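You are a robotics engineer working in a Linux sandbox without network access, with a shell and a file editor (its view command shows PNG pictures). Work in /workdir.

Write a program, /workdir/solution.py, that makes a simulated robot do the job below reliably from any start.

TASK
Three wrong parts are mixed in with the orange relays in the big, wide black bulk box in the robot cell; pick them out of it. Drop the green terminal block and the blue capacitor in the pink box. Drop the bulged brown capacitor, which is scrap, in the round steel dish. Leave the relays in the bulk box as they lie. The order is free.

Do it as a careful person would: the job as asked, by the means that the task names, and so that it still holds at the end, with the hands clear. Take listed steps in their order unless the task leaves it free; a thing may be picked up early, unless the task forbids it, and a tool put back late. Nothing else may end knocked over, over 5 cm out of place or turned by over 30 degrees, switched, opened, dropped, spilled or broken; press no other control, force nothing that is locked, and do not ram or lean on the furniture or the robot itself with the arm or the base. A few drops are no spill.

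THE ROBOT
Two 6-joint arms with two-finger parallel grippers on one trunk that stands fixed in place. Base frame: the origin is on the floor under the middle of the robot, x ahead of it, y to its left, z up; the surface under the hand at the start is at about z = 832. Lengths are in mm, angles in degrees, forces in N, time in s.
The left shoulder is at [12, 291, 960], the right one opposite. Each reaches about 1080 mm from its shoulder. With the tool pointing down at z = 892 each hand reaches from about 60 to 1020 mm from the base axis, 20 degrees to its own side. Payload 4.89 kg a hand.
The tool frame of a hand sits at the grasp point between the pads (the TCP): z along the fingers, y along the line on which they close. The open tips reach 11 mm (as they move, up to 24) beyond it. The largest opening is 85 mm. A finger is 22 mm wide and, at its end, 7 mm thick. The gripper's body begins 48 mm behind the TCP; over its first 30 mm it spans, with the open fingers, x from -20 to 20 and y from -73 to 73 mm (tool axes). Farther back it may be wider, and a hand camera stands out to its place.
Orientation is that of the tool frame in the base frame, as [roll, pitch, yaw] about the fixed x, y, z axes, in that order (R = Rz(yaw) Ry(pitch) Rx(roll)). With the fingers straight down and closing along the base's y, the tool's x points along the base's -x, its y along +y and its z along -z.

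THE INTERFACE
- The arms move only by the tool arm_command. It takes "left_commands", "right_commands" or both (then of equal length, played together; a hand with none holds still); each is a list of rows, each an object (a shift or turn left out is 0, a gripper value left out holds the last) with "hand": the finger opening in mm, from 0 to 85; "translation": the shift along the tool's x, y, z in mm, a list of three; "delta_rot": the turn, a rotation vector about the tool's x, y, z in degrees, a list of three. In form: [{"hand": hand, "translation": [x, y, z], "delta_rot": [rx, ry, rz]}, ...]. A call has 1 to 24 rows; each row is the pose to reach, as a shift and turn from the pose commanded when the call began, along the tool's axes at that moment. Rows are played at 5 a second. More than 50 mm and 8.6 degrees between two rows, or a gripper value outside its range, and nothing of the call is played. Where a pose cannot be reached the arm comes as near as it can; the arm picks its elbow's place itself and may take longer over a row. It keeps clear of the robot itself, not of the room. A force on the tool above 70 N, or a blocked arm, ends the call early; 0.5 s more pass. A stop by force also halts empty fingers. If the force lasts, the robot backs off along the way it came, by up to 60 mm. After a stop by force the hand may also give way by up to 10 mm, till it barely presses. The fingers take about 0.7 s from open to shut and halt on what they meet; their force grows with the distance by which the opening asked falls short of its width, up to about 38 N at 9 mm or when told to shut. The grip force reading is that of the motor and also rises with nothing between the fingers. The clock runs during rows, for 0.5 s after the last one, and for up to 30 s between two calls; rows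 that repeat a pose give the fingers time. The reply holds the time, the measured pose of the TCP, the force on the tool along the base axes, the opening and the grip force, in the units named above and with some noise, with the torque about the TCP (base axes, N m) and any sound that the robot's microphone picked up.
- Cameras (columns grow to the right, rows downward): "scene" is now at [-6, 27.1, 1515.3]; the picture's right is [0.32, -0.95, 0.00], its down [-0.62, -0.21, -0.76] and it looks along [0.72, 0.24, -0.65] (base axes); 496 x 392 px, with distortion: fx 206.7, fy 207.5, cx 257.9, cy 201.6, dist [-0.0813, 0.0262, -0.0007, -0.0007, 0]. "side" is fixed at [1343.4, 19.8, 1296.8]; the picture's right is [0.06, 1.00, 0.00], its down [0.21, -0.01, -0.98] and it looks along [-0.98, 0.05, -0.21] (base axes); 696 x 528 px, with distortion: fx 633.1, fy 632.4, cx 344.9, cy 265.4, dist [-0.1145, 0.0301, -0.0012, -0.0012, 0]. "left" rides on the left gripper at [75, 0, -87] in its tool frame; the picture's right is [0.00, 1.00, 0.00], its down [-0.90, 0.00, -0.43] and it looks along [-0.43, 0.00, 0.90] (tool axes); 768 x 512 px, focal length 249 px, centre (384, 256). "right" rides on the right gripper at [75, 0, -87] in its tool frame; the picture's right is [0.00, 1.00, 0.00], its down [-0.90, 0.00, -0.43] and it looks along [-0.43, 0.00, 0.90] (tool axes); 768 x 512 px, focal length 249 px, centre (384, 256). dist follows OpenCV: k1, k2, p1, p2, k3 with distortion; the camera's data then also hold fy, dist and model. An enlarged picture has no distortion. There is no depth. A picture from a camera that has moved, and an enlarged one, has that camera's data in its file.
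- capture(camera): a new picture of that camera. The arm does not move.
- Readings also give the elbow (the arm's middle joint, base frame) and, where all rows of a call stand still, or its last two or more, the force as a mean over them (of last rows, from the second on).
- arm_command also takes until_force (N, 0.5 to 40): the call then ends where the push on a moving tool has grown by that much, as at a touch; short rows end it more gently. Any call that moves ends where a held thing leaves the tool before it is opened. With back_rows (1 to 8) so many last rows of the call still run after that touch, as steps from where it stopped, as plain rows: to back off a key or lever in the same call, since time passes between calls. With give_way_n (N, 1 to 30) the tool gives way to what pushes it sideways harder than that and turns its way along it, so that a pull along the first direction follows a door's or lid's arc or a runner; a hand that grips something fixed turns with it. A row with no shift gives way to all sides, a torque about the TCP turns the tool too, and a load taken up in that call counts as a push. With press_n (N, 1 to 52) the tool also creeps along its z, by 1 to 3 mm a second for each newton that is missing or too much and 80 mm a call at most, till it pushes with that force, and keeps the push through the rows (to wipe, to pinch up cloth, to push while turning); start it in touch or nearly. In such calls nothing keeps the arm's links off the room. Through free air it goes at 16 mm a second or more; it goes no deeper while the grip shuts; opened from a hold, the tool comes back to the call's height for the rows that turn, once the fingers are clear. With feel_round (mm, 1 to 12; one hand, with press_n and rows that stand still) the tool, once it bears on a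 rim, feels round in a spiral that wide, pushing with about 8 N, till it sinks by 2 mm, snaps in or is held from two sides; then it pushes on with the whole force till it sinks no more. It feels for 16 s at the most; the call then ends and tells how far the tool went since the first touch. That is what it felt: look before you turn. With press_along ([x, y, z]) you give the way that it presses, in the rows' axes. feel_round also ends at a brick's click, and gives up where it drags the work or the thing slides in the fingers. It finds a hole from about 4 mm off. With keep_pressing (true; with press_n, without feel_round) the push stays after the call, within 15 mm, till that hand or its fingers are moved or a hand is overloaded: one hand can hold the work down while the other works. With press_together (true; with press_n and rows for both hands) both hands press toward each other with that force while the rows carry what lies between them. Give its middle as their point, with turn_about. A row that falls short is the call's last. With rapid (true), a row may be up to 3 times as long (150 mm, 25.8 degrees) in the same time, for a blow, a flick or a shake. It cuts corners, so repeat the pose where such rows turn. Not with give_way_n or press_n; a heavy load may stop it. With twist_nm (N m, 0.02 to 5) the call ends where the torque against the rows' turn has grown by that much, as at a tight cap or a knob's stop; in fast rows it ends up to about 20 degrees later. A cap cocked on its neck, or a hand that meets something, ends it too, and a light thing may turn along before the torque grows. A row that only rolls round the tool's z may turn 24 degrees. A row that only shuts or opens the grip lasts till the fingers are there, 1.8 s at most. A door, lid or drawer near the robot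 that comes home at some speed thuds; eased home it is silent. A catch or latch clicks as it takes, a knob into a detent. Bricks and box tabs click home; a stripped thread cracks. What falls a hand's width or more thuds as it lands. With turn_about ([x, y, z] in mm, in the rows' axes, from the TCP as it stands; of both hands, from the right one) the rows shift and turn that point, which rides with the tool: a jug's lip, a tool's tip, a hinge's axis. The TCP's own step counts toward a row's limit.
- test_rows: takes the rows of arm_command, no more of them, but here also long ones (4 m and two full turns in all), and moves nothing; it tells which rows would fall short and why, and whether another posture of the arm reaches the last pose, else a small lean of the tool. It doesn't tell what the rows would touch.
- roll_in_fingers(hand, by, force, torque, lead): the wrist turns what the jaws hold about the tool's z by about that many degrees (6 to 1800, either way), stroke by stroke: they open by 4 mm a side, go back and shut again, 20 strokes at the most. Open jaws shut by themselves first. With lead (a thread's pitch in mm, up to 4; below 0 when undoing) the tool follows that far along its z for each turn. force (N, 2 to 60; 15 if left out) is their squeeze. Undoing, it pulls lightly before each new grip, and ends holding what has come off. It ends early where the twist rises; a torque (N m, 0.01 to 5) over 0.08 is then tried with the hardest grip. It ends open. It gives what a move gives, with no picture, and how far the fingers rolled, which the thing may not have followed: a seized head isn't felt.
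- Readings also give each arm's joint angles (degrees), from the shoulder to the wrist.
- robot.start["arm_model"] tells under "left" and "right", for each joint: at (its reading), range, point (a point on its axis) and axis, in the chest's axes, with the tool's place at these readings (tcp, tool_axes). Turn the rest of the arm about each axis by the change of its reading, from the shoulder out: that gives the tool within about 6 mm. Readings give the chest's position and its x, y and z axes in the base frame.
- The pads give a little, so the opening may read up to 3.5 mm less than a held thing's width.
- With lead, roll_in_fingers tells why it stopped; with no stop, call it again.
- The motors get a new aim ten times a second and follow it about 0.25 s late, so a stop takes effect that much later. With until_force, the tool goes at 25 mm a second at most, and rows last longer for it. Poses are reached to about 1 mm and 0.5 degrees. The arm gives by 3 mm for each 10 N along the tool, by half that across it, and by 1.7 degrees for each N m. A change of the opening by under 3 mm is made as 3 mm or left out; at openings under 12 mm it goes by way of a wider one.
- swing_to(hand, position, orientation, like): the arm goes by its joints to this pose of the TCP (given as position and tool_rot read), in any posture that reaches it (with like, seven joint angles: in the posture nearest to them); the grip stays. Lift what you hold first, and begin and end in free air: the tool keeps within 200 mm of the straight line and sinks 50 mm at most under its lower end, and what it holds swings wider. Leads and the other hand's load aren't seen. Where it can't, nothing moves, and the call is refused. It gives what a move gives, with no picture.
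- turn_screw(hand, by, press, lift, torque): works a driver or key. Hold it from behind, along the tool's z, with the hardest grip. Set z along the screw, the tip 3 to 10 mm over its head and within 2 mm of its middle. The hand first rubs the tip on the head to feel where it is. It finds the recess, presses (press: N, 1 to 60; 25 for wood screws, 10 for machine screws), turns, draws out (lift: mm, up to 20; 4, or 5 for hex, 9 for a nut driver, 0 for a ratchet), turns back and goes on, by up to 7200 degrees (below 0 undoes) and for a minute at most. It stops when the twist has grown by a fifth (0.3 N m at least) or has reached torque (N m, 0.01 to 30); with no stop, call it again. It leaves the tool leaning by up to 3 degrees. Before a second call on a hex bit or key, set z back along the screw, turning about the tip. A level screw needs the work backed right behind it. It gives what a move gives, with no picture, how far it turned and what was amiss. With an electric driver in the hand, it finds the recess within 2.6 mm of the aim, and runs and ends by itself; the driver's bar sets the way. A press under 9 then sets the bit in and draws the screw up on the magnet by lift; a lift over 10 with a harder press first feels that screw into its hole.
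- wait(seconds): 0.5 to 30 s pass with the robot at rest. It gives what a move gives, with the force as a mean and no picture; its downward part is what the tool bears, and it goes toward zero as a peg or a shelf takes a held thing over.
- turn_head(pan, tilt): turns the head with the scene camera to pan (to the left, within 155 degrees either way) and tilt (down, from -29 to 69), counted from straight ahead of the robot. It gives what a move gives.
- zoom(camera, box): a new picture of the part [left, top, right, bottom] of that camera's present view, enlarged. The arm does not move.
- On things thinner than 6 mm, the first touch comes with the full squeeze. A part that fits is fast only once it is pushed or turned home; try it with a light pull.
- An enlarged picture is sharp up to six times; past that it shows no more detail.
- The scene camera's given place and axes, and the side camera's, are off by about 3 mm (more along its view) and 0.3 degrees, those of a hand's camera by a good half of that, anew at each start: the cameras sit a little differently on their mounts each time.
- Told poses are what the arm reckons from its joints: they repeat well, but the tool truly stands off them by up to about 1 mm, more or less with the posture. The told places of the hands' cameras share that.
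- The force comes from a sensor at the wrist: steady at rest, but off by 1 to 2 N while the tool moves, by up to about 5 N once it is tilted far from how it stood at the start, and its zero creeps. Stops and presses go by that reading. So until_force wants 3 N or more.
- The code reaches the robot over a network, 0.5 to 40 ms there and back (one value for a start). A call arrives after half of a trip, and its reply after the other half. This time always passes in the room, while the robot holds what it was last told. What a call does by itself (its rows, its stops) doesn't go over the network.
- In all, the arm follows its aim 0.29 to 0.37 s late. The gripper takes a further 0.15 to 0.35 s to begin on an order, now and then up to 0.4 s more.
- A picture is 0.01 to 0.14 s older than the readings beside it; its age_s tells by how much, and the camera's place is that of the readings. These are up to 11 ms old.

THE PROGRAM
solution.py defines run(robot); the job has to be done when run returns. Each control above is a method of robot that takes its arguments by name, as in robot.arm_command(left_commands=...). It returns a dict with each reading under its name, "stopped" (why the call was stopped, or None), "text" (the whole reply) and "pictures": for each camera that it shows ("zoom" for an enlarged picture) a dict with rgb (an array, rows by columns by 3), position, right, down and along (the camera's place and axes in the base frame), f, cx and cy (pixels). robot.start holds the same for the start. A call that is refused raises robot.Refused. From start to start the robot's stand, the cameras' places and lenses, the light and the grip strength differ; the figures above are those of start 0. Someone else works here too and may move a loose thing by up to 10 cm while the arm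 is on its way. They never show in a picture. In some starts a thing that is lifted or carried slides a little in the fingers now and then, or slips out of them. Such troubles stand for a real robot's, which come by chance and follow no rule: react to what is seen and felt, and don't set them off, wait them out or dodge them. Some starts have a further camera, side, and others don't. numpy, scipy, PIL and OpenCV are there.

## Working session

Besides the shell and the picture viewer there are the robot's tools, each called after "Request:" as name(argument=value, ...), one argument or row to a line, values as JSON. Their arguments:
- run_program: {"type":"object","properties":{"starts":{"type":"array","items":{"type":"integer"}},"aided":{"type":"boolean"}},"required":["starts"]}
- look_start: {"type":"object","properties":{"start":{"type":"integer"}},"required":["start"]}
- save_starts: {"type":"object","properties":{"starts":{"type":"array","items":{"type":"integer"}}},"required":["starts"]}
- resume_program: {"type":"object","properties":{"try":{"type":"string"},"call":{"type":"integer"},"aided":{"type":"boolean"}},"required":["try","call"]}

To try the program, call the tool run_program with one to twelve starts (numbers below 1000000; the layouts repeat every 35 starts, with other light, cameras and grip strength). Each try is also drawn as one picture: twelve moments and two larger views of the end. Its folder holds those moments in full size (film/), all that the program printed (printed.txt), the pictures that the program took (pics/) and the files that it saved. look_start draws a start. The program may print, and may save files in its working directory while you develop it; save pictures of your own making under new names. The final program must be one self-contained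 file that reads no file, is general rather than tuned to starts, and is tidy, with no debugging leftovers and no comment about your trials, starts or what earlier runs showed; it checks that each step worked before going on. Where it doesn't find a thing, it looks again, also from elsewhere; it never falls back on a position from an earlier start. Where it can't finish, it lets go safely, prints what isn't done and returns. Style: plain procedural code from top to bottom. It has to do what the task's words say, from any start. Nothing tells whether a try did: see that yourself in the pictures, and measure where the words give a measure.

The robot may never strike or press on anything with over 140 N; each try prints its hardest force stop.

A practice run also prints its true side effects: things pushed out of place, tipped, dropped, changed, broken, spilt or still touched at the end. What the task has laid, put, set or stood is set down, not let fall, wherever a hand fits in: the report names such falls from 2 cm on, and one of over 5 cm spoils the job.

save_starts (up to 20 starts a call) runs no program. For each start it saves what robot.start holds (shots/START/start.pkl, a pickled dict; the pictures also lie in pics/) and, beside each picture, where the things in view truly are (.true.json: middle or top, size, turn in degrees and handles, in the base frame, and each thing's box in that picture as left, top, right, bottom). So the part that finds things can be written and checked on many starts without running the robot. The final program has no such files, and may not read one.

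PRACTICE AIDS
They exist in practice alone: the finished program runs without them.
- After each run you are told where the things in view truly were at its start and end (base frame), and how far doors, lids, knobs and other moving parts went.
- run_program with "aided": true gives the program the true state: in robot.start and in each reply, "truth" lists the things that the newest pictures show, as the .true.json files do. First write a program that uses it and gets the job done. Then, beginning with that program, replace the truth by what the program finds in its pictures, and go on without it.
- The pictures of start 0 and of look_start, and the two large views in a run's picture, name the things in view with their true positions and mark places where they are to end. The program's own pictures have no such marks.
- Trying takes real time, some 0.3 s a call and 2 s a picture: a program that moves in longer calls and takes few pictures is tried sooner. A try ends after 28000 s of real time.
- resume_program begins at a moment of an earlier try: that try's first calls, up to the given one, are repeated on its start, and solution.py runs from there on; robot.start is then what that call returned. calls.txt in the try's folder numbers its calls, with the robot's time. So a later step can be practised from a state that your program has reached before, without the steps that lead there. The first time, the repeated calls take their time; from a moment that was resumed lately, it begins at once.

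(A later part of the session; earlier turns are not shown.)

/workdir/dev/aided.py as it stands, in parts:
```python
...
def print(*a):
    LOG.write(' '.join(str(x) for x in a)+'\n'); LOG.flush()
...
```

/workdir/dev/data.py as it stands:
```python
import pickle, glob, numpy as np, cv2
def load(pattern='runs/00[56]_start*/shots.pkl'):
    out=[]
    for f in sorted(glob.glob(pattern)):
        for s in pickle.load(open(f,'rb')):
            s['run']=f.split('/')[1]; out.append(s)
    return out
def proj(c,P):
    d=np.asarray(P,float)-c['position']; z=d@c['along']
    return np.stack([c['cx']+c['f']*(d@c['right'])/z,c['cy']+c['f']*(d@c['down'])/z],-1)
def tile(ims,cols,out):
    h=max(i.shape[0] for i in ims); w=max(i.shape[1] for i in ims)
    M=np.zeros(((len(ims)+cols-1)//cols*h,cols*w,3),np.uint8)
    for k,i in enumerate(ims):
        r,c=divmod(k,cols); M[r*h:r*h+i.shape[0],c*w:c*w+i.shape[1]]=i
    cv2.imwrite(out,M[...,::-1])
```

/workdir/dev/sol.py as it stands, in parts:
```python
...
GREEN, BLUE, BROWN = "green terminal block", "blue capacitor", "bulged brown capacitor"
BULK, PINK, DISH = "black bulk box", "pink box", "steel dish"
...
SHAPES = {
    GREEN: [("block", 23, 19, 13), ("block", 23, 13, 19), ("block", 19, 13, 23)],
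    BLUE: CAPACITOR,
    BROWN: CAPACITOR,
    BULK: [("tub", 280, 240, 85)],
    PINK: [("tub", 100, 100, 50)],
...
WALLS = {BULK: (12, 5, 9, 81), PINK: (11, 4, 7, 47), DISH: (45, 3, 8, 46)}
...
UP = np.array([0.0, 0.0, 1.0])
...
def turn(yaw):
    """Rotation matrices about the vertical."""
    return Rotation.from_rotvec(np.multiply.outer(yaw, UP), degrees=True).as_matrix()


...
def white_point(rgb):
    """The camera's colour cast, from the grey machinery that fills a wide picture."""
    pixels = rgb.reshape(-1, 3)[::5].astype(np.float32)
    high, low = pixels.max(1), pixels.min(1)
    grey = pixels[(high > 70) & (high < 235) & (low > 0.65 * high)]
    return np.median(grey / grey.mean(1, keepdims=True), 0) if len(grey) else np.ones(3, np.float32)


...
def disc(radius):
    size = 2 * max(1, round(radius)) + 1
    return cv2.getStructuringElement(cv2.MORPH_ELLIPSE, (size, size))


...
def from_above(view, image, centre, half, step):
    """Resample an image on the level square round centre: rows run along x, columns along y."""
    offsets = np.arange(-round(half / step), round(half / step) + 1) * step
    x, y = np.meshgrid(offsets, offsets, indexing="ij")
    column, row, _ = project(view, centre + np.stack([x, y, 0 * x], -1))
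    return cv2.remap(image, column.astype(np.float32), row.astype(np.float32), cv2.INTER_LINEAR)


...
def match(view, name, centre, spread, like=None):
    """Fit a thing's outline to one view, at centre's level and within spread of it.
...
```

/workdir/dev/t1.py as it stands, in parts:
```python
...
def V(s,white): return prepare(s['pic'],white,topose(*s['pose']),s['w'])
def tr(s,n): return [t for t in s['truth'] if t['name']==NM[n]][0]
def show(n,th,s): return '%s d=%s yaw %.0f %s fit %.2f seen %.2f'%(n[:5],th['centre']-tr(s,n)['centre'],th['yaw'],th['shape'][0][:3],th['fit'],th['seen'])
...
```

View /tmp/v/a.png

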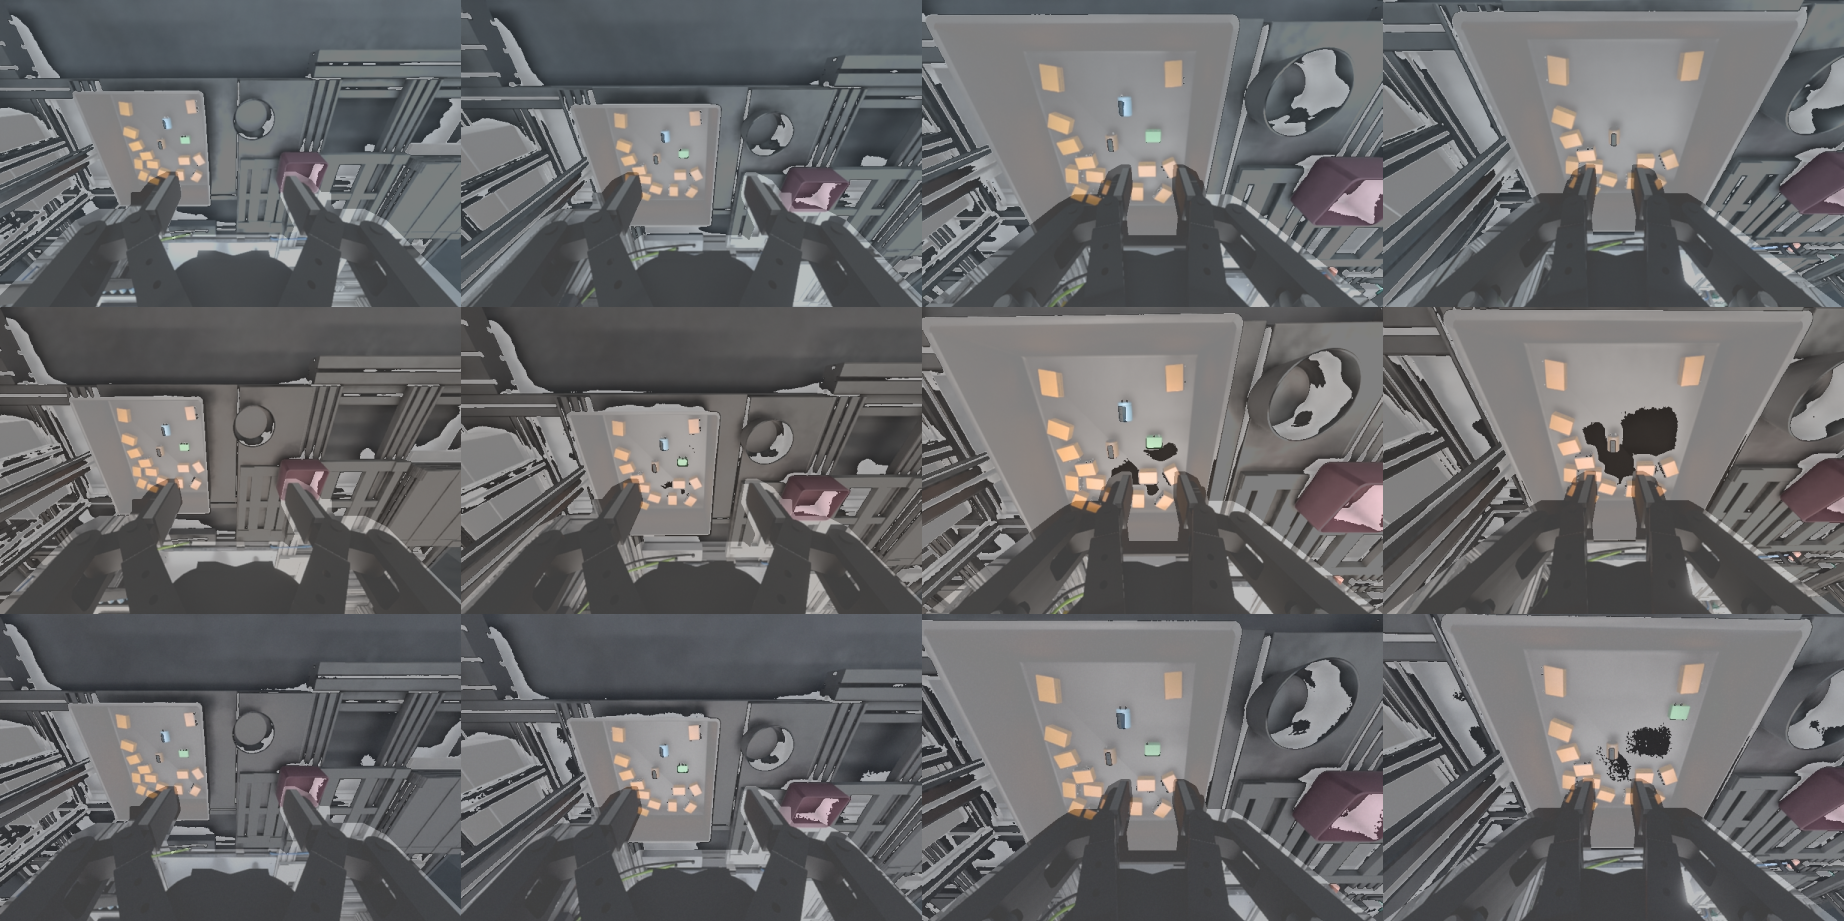

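```bash
cd /workdir; cat > dev/t3b.py <<'E'
import sys,time; sys.path.insert(0,'dev')
from t1 import *
L=load('runs/007_start1[57]/shots.pkl')
ims=[]
for run in sorted(set(s['run'] for s in L)):
    S={}
    for s in L:
        if s['run']==run: S.setdefault(s['tag'],s)
    w=white_point(S['over']['pic']['rgb'])
    for k in ('over','over2','hover '+GREEN):
        v=V(S[k],w); t=tr(S[k],BULK); c=np.array(t['centre']); 
        if k=='over': print(t)
        im=from_above(v,np.uint8(255*(v['rgb']/255.)**0.6),np.array([c[0],c[1],1021]),170,0.55).copy()
        m=len(im)//2
        cv2.rectangle(im,(int(m-120/.55),int(m-140/.55)),(int(m+120/.55),int(m+140/.55)),(255,0,0),1)
        ims.append(im)
tile(ims,3,'/tmp/v/a.png')
E
python3 dev/t3b.py
```

```text
{'name': 'black bulk box', 'centre': [700.0, -175.0, 978.0], 'size': [240.0, 280.0, 85.0], 'yaw': 90.0, 'tilt': 0, 'foot_top_z': [936.0, 1021.0]}
{'name': 'black bulk box', 'centre': [700.0, -175.0, 978.0], 'size': [240.0, 280.0, 85.0], 'yaw': 90.0, 'tilt': 0, 'foot_top_z': [936.0, 1021.0]}
```

View /tmp/v/a.png

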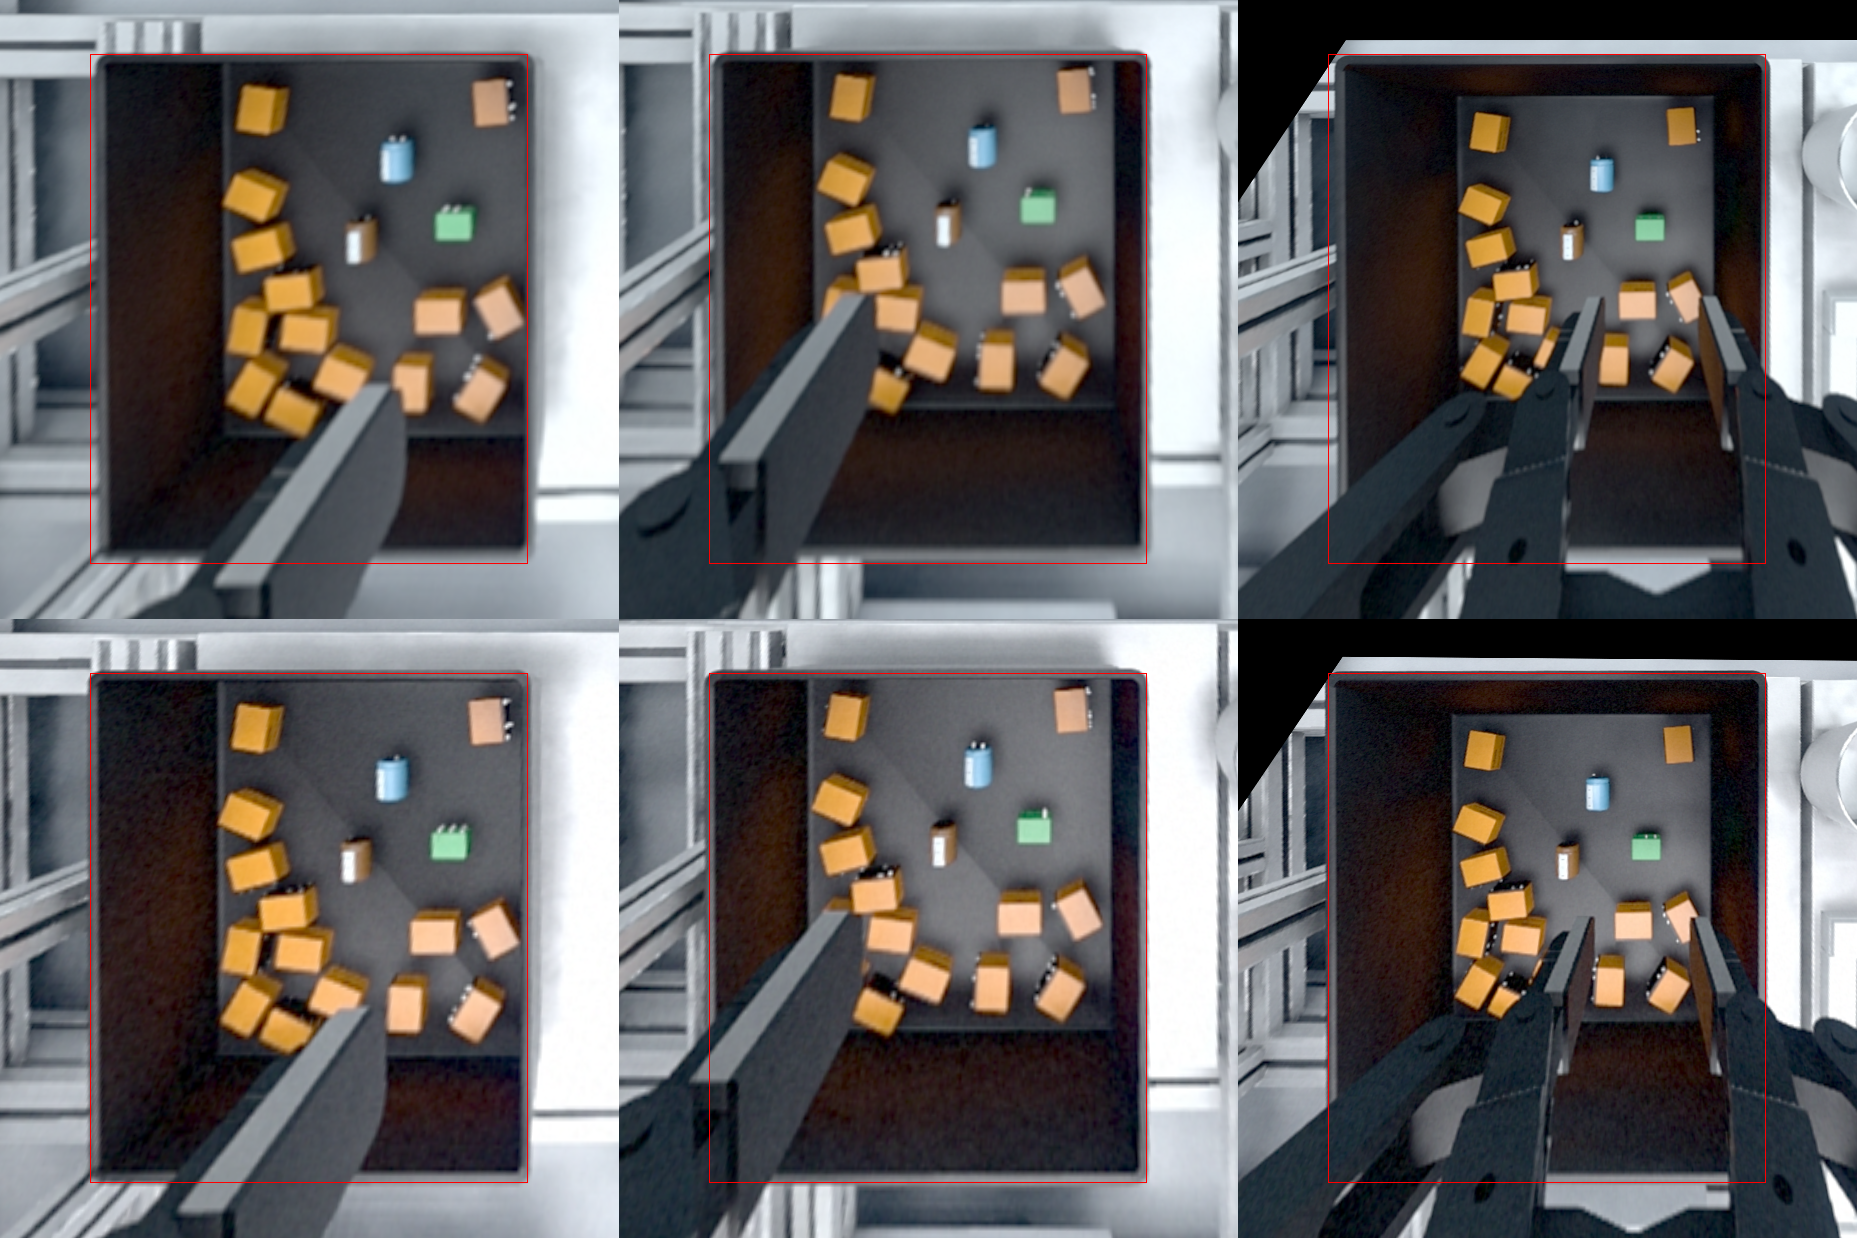

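```bash
cd /workdir; cat > dev/t3.py <<'E'
import sys,time; sys.path.insert(0,'dev')
from t1 import *
L=load('runs/00[67]_start*/shots.pkl')
VS=[]
for run in sorted(set(s['run'] for s in L)):
    S={}
    for s in L:
        if s['run']==run: S.setdefault(s['tag'],s)
    w=white_point(S['over']['pic']['rgb'])
    for k in ('over2','hover '+GREEN,'hover '+BROWN):
        if k in S: VS.append((k,V(S[k],w),np.array(tr(S[k],BULK)['centre'])+[0,0,.5]))
print(len(VS))
for thr,size in ((.38,0),(.3,0),(.3,6),(.22,6),(.22,10),(.15,10)):
    E=[]
    for k,v,c in VS:
        grey=np.percentile(v['val'][v['free']],95)
        v[BULK]=np.float32(np.where((v['val']<thr*grey),1,-1)*v['free'])
        th=match(v,BULK,c+[9,-7,0],40,{'shape':('tub',280-size,240-size,85),'yaw':0})
        E.append([*(th['centre'][:2]-c[:2]),th['yaw']])
    E=np.array(E); print(thr,size,E.mean(0),E.std(0),np.abs(E).max(0))
E
python3 dev/t3.py
```

```text
60
0.38 0 [-4.5 -1.4 -0.4] [4.  2.2 0.6] [16.9  7.   2. ]
0.3 0 [-3.5 -1.9 -0.3] [5.6 1.9 0.5] [18.4  5.5  2. ]
0.3 6 [-6.6 -1.8 -0.3] [4.9 2.8 0.8] [16.9 10.   2. ]
0.22 6 [-4.   0.5 -0.2] [12.7  2.3  0.6] [48.6  8.5  2. ]
0.22 10 [-6.3  0.6 -0.2] [9.7 2.8 0.7] [48.6 13.1  2. ]
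0.15 10 [-3.4  1.4 -0.2] [10.3  2.   0.6] [48.6  5.2  2. ]
```

```bash
cd /workdir; cat > dev/t3.py <<'E'
import sys,time; sys.path.insert(0,'dev')
from t1 import *
def beyond_rim(vessel, points):
    corner = WALLS[vessel["name"]][0]
    local = (points - vessel["centre"]) @ turn(vessel["yaw"])
    over = abs(local[..., :2]) - np.array(vessel["shape"][1:3]) / 2 + corner
    return np.linalg.norm(np.maximum(over, 0), axis=-1) + np.minimum(over.max(-1), 0) - corner
def slope_of(im): return cv2.Sobel(im, cv2.CV_32F, 0, 1) + 1j * cv2.Sobel(im, cv2.CV_32F, 1, 0)
def fit_rim(vessel,views,spread,rises,turns,mode):
    step=1.5; half=round((vessel['shape'][1]/2+12)/step)
    x,y=np.mgrid[-half:half+1,-half:half+1]*step
    best={'fit':-1}
    for rise in rises:
        rim=vessel['centre']+UP*(rise+vessel['shape'][3]/2); edges=0
        for view in views:
            grey = cv2.GaussianBlur(np.log(view["val"] + mode[3]), (0, 0), view["f"] / 400)
            flat = from_above(view, grey, rim, spread + half*step, step)
            free = cv2.erode(from_above(view, np.float32(view["free"]), rim, spread + half*step, step), disc(2))
            slope=slope_of(flat)
            edges=edges+(free * slope ** 2 / (abs(slope) ** 2 + mode[2]) if mode[0]==2 else free*slope/np.sqrt(abs(slope)**2+mode[2]))/len(views)
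        for t in turns:
            v=dict(vessel,yaw=vessel['yaw']+t)
            d=np.float32(beyond_rim(v,vessel['centre']+np.stack([x,y,0*x],-1)))
            ring=sum(np.exp(-((d+i)/mode[4])**2) for i in mode[1])
            ring=ring/ring.sum()*np.exp(1j*mode[0]*np.angle(slope_of(d)))
            sc=sum(cv2.matchTemplate(np.float32(p(edges)),np.float32(p(ring)),cv2.TM_CCORR) for p in (np.real,np.imag))
            if sc.max()>best['fit']:
                shift = (np.array(np.unravel_index(sc.argmax(), sc.shape)) - (len(sc) - 1) / 2) * step
                best=dict(v,centre=vessel['centre']+[*shift,rise],fit=sc.max())
    return best
if __name__=='__main__':
  L=load('runs/00[67]_start*/shots.pkl')
  VS=[]
  for run in sorted(set(s['run'] for s in L)):
    S={}
    for s in L:
        if s['run']==run: S.setdefault(s['tag'],s)
    w=white_point(S['over']['pic']['rgb'])
    for k in ('over2','hover '+GREEN,'hover '+BROWN):
        if k in S: VS.append((k,V(S[k],w),np.array(tr(S[k],BULK)['centre'])+[0,0,.5]))
  for mode in ((2,(0,5),.03,.1,1.5),(2,(0,5),.3,.1,1.5),(1,(0,5),.3,.1,1.5),(1,(0,5),2,.1,1.5),(1,(2.5,),2,.1,2.5),(1,(2.5,),8,.1,2.5),(1,(2.5,),8,.03,2.5)):
    E=[];t=time.time()
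    for k,v,c in VS:
        th=fit_rim({'name':BULK,'shape':SHAPES[BULK][0],'yaw':0,'centre':c+[9,-7,0]},[v],24,[0],[-2,-1,0,1,2],mode)
        E.append([*(th['centre'][:2]-c[:2]),th['yaw'],th['fit']*100])
    E=np.array(E); print(mode,E.mean(0),E.std(0),np.abs(E).max(0),E[:,3].min(),(time.time()-t)/60)
E
python3 dev/t3.py
```

```text
(2, (0, 5), 0.03, 0.1, 1.5) [-1.9  0.3 -0.  55.2] [1.8 2.  0.2 9.6] [ 6.   4.   1.  76.8] 39.20598220825195 0.16085331837336223
(2, (0, 5), 0.3, 0.1, 1.5) [-2.   0.7 -0.  47.6] [1.7 2.  0.1 7.5] [ 6.   5.5  1.  66.3] 33.76310729980469 0.15007464488347372
(1, (0, 5), 0.3, 0.1, 1.5) [-2.   1.4 -0.  49.1] [2.  1.9 0.1 9.2] [ 6.   5.   1.  70.1] 37.13254928588867 0.16263251304626464
(1, (0, 5), 2, 0.1, 1.5) [-2.1  1.7 -0.  40.6] [1.8 1.7 0.1 6.4] [ 6.   5.   1.  55.8] 30.896892547607422 0.13992389837900798
(1, (2.5,), 2, 0.1, 2.5) [-2.6  1.  -0.1 43.2] [1.8 2.1 0.3 8.2] [ 6.   6.5  1.  61.5] 31.15943717956543 0.1371674656867981
(1, (2.5,), 8, 0.1, 2.5) [-3.2  0.9 -0.1 32. ] [2.  2.1 0.3 5.2] [ 7.5  6.5  1.  43.9] 22.769508361816406 0.11125562985738119
(1, (2.5,), 8, 0.03, 2.5) [-2.2  0.9 -0.1 38. ] [1.9 2.1 0.3 6.1] [ 6.   6.5  1.  52.2] 28.157716751098633 0.15360073248545328
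```

```bash
cd /workdir; cat > dev/t4.py <<'E'
import sys,time; sys.path.insert(0,'dev')
from t3 import *
L=load('runs/00[67]_start*/shots.pkl')
WALLS[DISH]=(45.5,1.5,8,46)
ims=[]
for run in sorted(set(s['run'] for s in L)):
    S={}
    for s in L:
        if s['run']==run: S.setdefault(s['tag'],s)
    w=white_point(S['over']['pic']['rgb']); out=[]
    k='above pink antistatic box'
    if k in S:
        v=V(S[k],w); c=np.array(tr(S[k],PINK)['centre'])
        out.append(show(PINK,match(v,PINK,c+[30,-20,0],110),S[k]))
        if run[-2:] in ('15','20'): ims.append(v['rgb'])
    k='above steel dish'
    if k in S:
        v=V(S[k],w); c=np.array(tr(S[k],DISH)['centre'])
        th=fit_rim({'name':DISH,'shape':SHAPES[DISH][0],'yaw':0,'seen':1,'centre':c+[30,-20,0]},[v],130,[0],[0],(2,(0,1.5),.03,.1,1.5))
        out.append(show(DISH,th,S[k]))
        if run[-2:] in ('15','20'): ims.append(v['rgb'])
    if 'over2' in S:
        t=time.time()
        th=fit_rim({'name':DISH,'shape':SHAPES[DISH][0],'yaw':0,'seen':1,'centre':np.array([720,-200,949.])},[V(S['over'],w),V(S['over2'],w)],450,np.arange(-10,60,5),[0],(2,(0,1.5),.03,.1,1.5))
        out.append(show(DISH,th,S['over'])+' %.1f'%(time.time()-t))
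    print(run,' | '.join(out))
tile(ims,2,'/tmp/v/a.png')
E
python3 dev/t4.py
```

```text
006_start10 pink  d=[-2.7  0.   0. ] yaw -90 tub fit 0.90 seen 0.91 | steel d=[-1.5 -2.   0. ] yaw 0 dru fit 0.65 seen 1.00
006_start11 pink  d=[-5.5  1.8  0. ] yaw -91 tub fit 0.92 seen 0.94 | steel d=[-4.5 -0.5  0. ] yaw 0 dru fit 0.63 seen 1.00
006_start12 pink  d=[-0.9  1.8  0. ] yaw -89 tub fit 0.92 seen 0.91 | steel d=[ 0.  -0.5  0. ] yaw 0 dru fit 0.62 seen 1.00
006_start13 pink  d=[-2.7  5.5  0. ] yaw -89 tub fit 0.91 seen 0.92 | steel d=[-1.5  2.5  0. ] yaw 0 dru fit 0.62 seen 1.00
006_start14 pink  d=[-1.8  0.9  0. ] yaw -90 tub fit 0.92 seen 0.91 | steel d=[-1.5 -2.   0. ] yaw 0 dru fit 0.62 seen 1.00
006_start3 pink  d=[-2.7  2.7  0. ] yaw -91 tub fit 0.93 seen 0.92 | steel d=[-1.5  1.   0. ] yaw 0 dru fit 0.65 seen 1.00
006_start4 pink  d=[-3.6  4.5  0. ] yaw -89 tub fit 0.92 seen 0.92 | steel d=[-3.  1.  0.] yaw 0 dru fit 0.63 seen 1.00
006_start5 pink  d=[-2.7  0.9  0. ] yaw -90 tub fit 0.90 seen 0.92 | steel d=[-3. -2.  0.] yaw 0 dru fit 0.64 seen 1.00
006_start6 pink  d=[-1.8  3.6  0. ] yaw -89 tub fit 0.93 seen 0.91 | steel d=[0. 1. 0.] yaw 0 dru fit 0.61 seen 1.00
006_start7 pink  d=[-0.9  2.7  0. ] yaw -91 tub fit 0.90 seen 0.91 | steel d=[-1.5 -0.5  0. ] yaw 0 dru fit 0.60 seen 1.00
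006_start8 pink  d=[-1.8  4.5  0. ] yaw -90 tub fit 0.82 seen 0.71 | steel d=[-1.5  1.   0. ] yaw 0 dru fit 0.64 seen 1.00
006_start9 pink  d=[-1.8  0.9  0. ] yaw -91 tub fit 0.90 seen 0.92 | steel d=[-1.5 -0.5  0. ] yaw 0 dru fit 0.60 seen 1.00
007_start15 pink  d=[-1.8  5.5  0. ] yaw -89 tub fit 0.90 seen 0.91 | steel d=[-1.5  1.   0. ] yaw 0 dru fit 0.60 seen 1.00 | steel d=[-0.5  0.5 -5. ] yaw 0 dru fit 0.81 seen 1.00 7.7
007_start16 pink  d=[0.  5.5 0. ] yaw -91 tub fit 0.92 seen 0.90 | steel d=[0.  2.5 0. ] yaw 0 dru fit 0.62 seen 1.00 | steel d=[1.  0.5 0. ] yaw 0 dru fit 0.88 seen 1.00 6.6
007_start17 pink  d=[-1.8  1.8  0. ] yaw -90 tub fit 0.92 seen 0.90 | steel d=[ 0.  -0.5  0. ] yaw 0 dru fit 0.63 seen 1.00 | steel d=[-0.5 -1.   0. ] yaw 0 dru fit 0.88 seen 1.00 6.2
007_start18 pink  d=[-1.8  3.6  0. ] yaw -91 tub fit 0.89 seen 0.91 | steel d=[-1.5  1.   0. ] yaw 0 dru fit 0.61 seen 1.00 | steel d=[ 1.  2. -5.] yaw 0 dru fit 0.88 seen 1.00 5.8
007_start19 pink  d=[0.  1.8 0. ] yaw -90 tub fit 0.90 seen 0.90 | steel d=[ 0.  -0.5  0. ] yaw 0 dru fit 0.60 seen 1.00 | steel d=[ 2.5  0.5 -5. ] yaw 0 dru fit 0.86 seen 1.00 6.4
007_start20 pink  d=[-2.7  3.6  0. ] yaw -90 tub fit 0.91 seen 0.90 | steel d=[-3.  1.  0.] yaw 0 dru fit 0.64 seen 1.00 | steel d=[-2. -1.  0.] yaw 0 dru fit 0.86 seen 1.00 6.1
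007_start21 pink  d=[0.  2.7 0. ] yaw -90 tub fit 0.93 seen 0.90 | steel d=[ 1.5 -0.5  0. ] yaw 0 dru fit 0.61 seen 1.00 | steel d=[ 1. -1.  0.] yaw 0 dru fit 0.87 seen 1.00 3.5
007_start22 pink  d=[-1.8  1.8  0. ] yaw -90 tub fit 0.90 seen 0.91 | steel d=[-1.5 -0.5  0. ] yaw 0 dru fit 0.65 seen 1.00 | steel d=[-0.5 -1.  -5. ] yaw 0 dru fit 0.87 seen 1.00 5.2
007_start23 pink  d=[-2.7  2.7  0. ] yaw -90 tub fit 0.82 seen 0.72 | steel d=[-6.  1.  0.] yaw 0 dru fit 0.59 seen 1.00 | steel d=[-2.   0.5  0. ] yaw 0 dru fit 0.88 seen 1.00 5.6
007_start24 pink  d=[0.9 1.8 0. ] yaw -89 tub fit 0.91 seen 0.90 | steel d=[ 3. -2.  0.] yaw 0 dru fit 0.59 seen 1.00 | steel d=[ 4.  -2.5  0. ] yaw 0 dru fit 0.88 seen 1.00 5.3
007_start25 pink  d=[-3.6  4.5  0. ] yaw -90 tub fit 0.82 seen 0.71 | steel d=[-3.   2.5  0. ] yaw 0 dru fit 0.65 seen 1.00 | steel d=[-3.5  0.5  0. ] yaw 0 dru fit 0.87 seen 1.00 6.5
007_start26 pink  d=[-0.9  2.7  0. ] yaw -90 tub fit 0.93 seen 0.90 | steel d=[1.5 1.  0. ] yaw 0 dru fit 0.61 seen 1.00 | steel d=[1.  0.5 0. ] yaw 0 dru fit 0.88 seen 1.00 5.8
```

View /tmp/v/a.png

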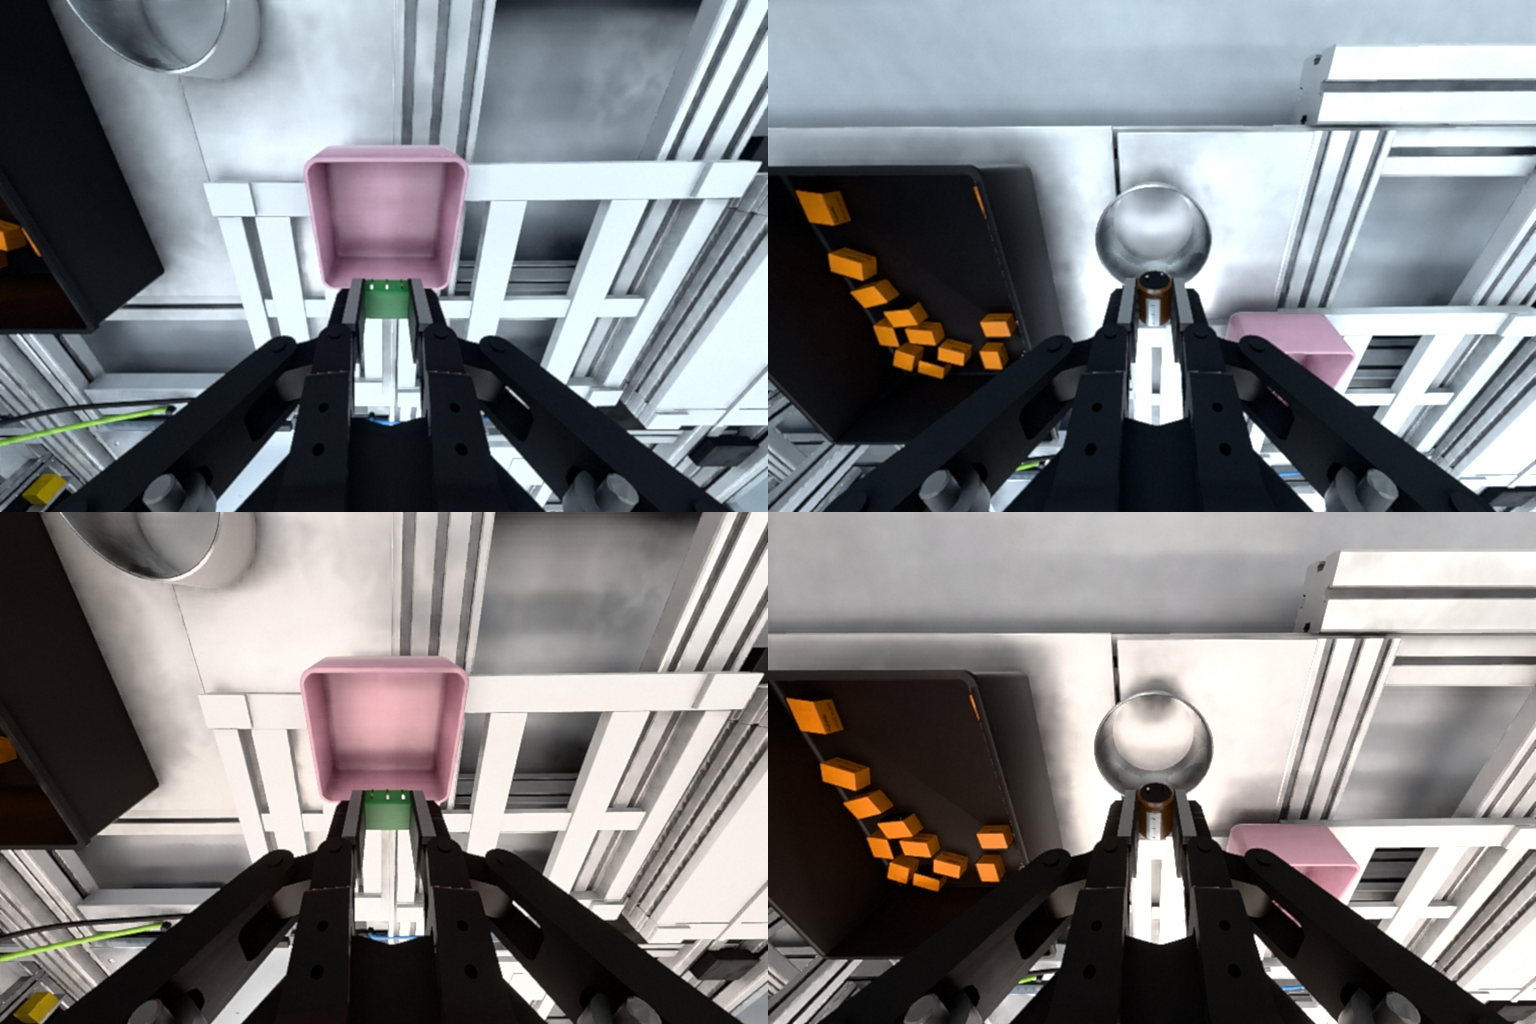

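```bash
cd /workdir; python3 - <<'E'
import sys; sys.path.insert(0,'dev')
from data import *
L=load('runs/007_start1[57]/shots.pkl')
ims=[cv2.resize(s['pic']['rgb'],None,fx=1.8,fy=1.8,interpolation=cv2.INTER_CUBIC) for s in L if s['tag'] in('head',)][:1]
ims.append(cv2.resize(cv2.imread('start0/pics/000_side.png')[...,::-1],None,fx=1.35,fy=1.35))
tile(ims,2,'/tmp/v/a.png')
E
```

```text
(no output)
```

View /tmp/v/a.png

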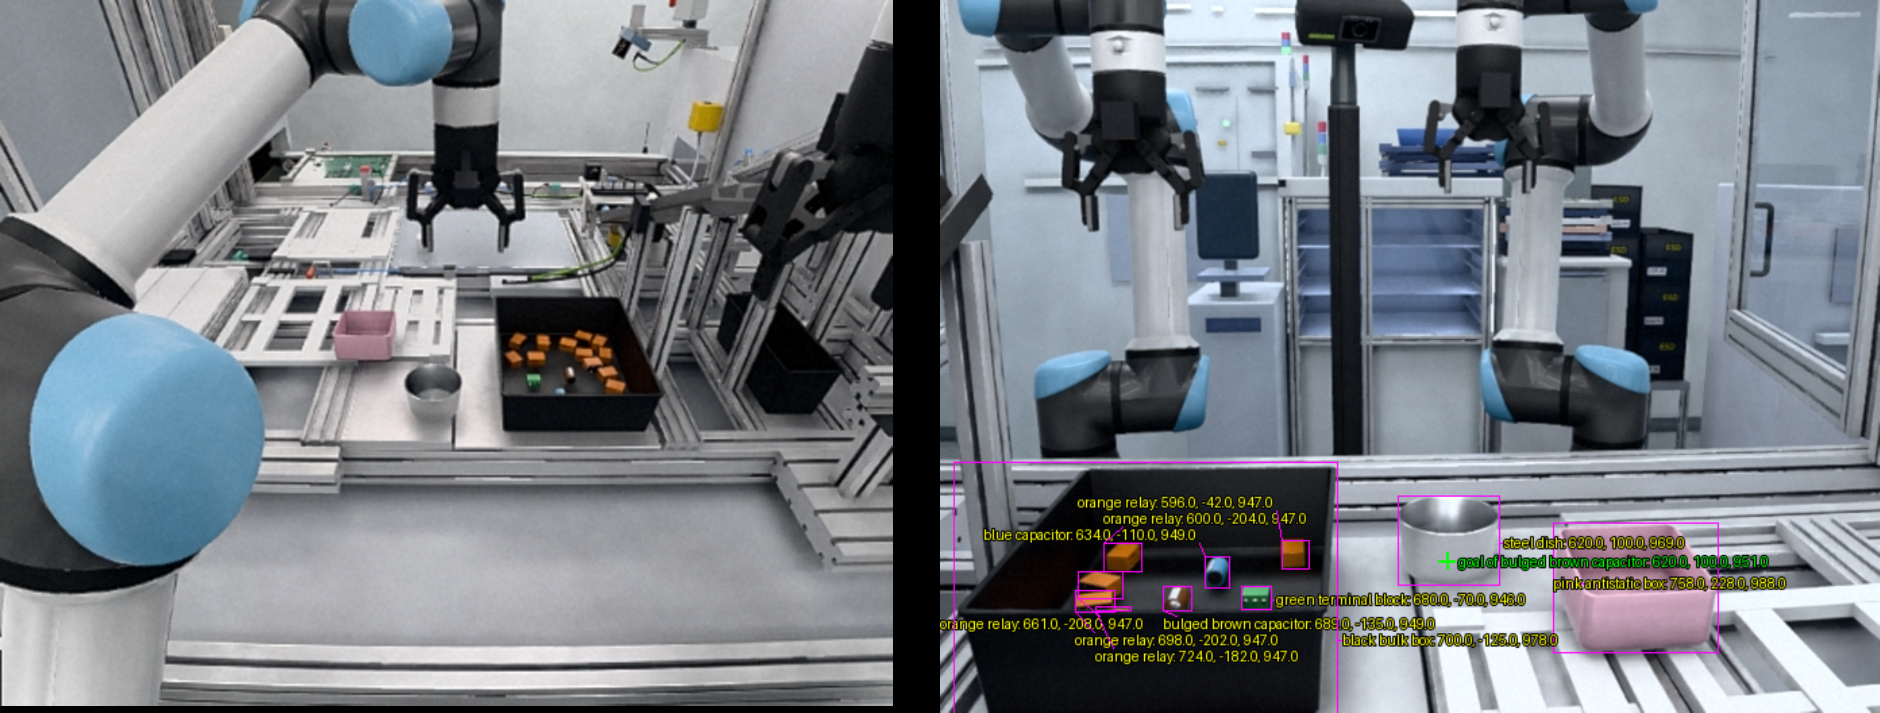

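```bash
cd /workdir; python3 - <<'E'
import sys; sys.path.insert(0,'dev')
from data import *
import json
L=load('runs/007_start15/shots.pkl')
h=[s for s in L if s['tag']=='head'][0]['pic']
print({k:v for k,v in h.items() if k!='rgb'})
print(open('start0/pics/000_side.json').read())
st=[s for s in L if s['tag']=='start'][0]['pic']
a=cv2.resize(h['rgb'][60:240,300:496],None,fx=4,fy=4,interpolation=cv2.INTER_CUBIC)
sd=cv2.imread('start0/pics/000_side.png')[...,::-1]
b=cv2.resize(sd[90:330,0:120],None,fx=3,fy=3,interpolation=cv2.INTER_CUBIC)
tile([a,b,st['rgb']],3,'/tmp/v/a.png')
E
```

```text
{'position': array([3.0000e-01, 0.0000e+00, 1.5194e+03]), 'right': array([ 0., -1.,  0.]), 'down': array([-0.615 ,  0.    , -0.7885]), 'along': array([ 0.7885,  0.    , -0.615 ]), 'f': 282.7, 'cx': 257.9, 'cy': 201.6, 'fy': 283.9, 'dist': array([-0.0813,  0.0262, -0.0007, -0.0007,  0.    ]), 'model': 'radial', 'age_s': 0.03}
{"position": [1343.4, 19.8, 1296.8], "right": [0.056, 0.9984, 0.0], "down": [0.2069, -0.0116, -0.9783], "along": [-0.9768, 0.0548, -0.2072], "f": 633.1, "cx": 344.9, "cy": 265.4, "fy": 632.4, "dist": [-0.1145, 0.0301, -0.0012, -0.0012, 0], "model": "radial", "age_s": 0.046}
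```

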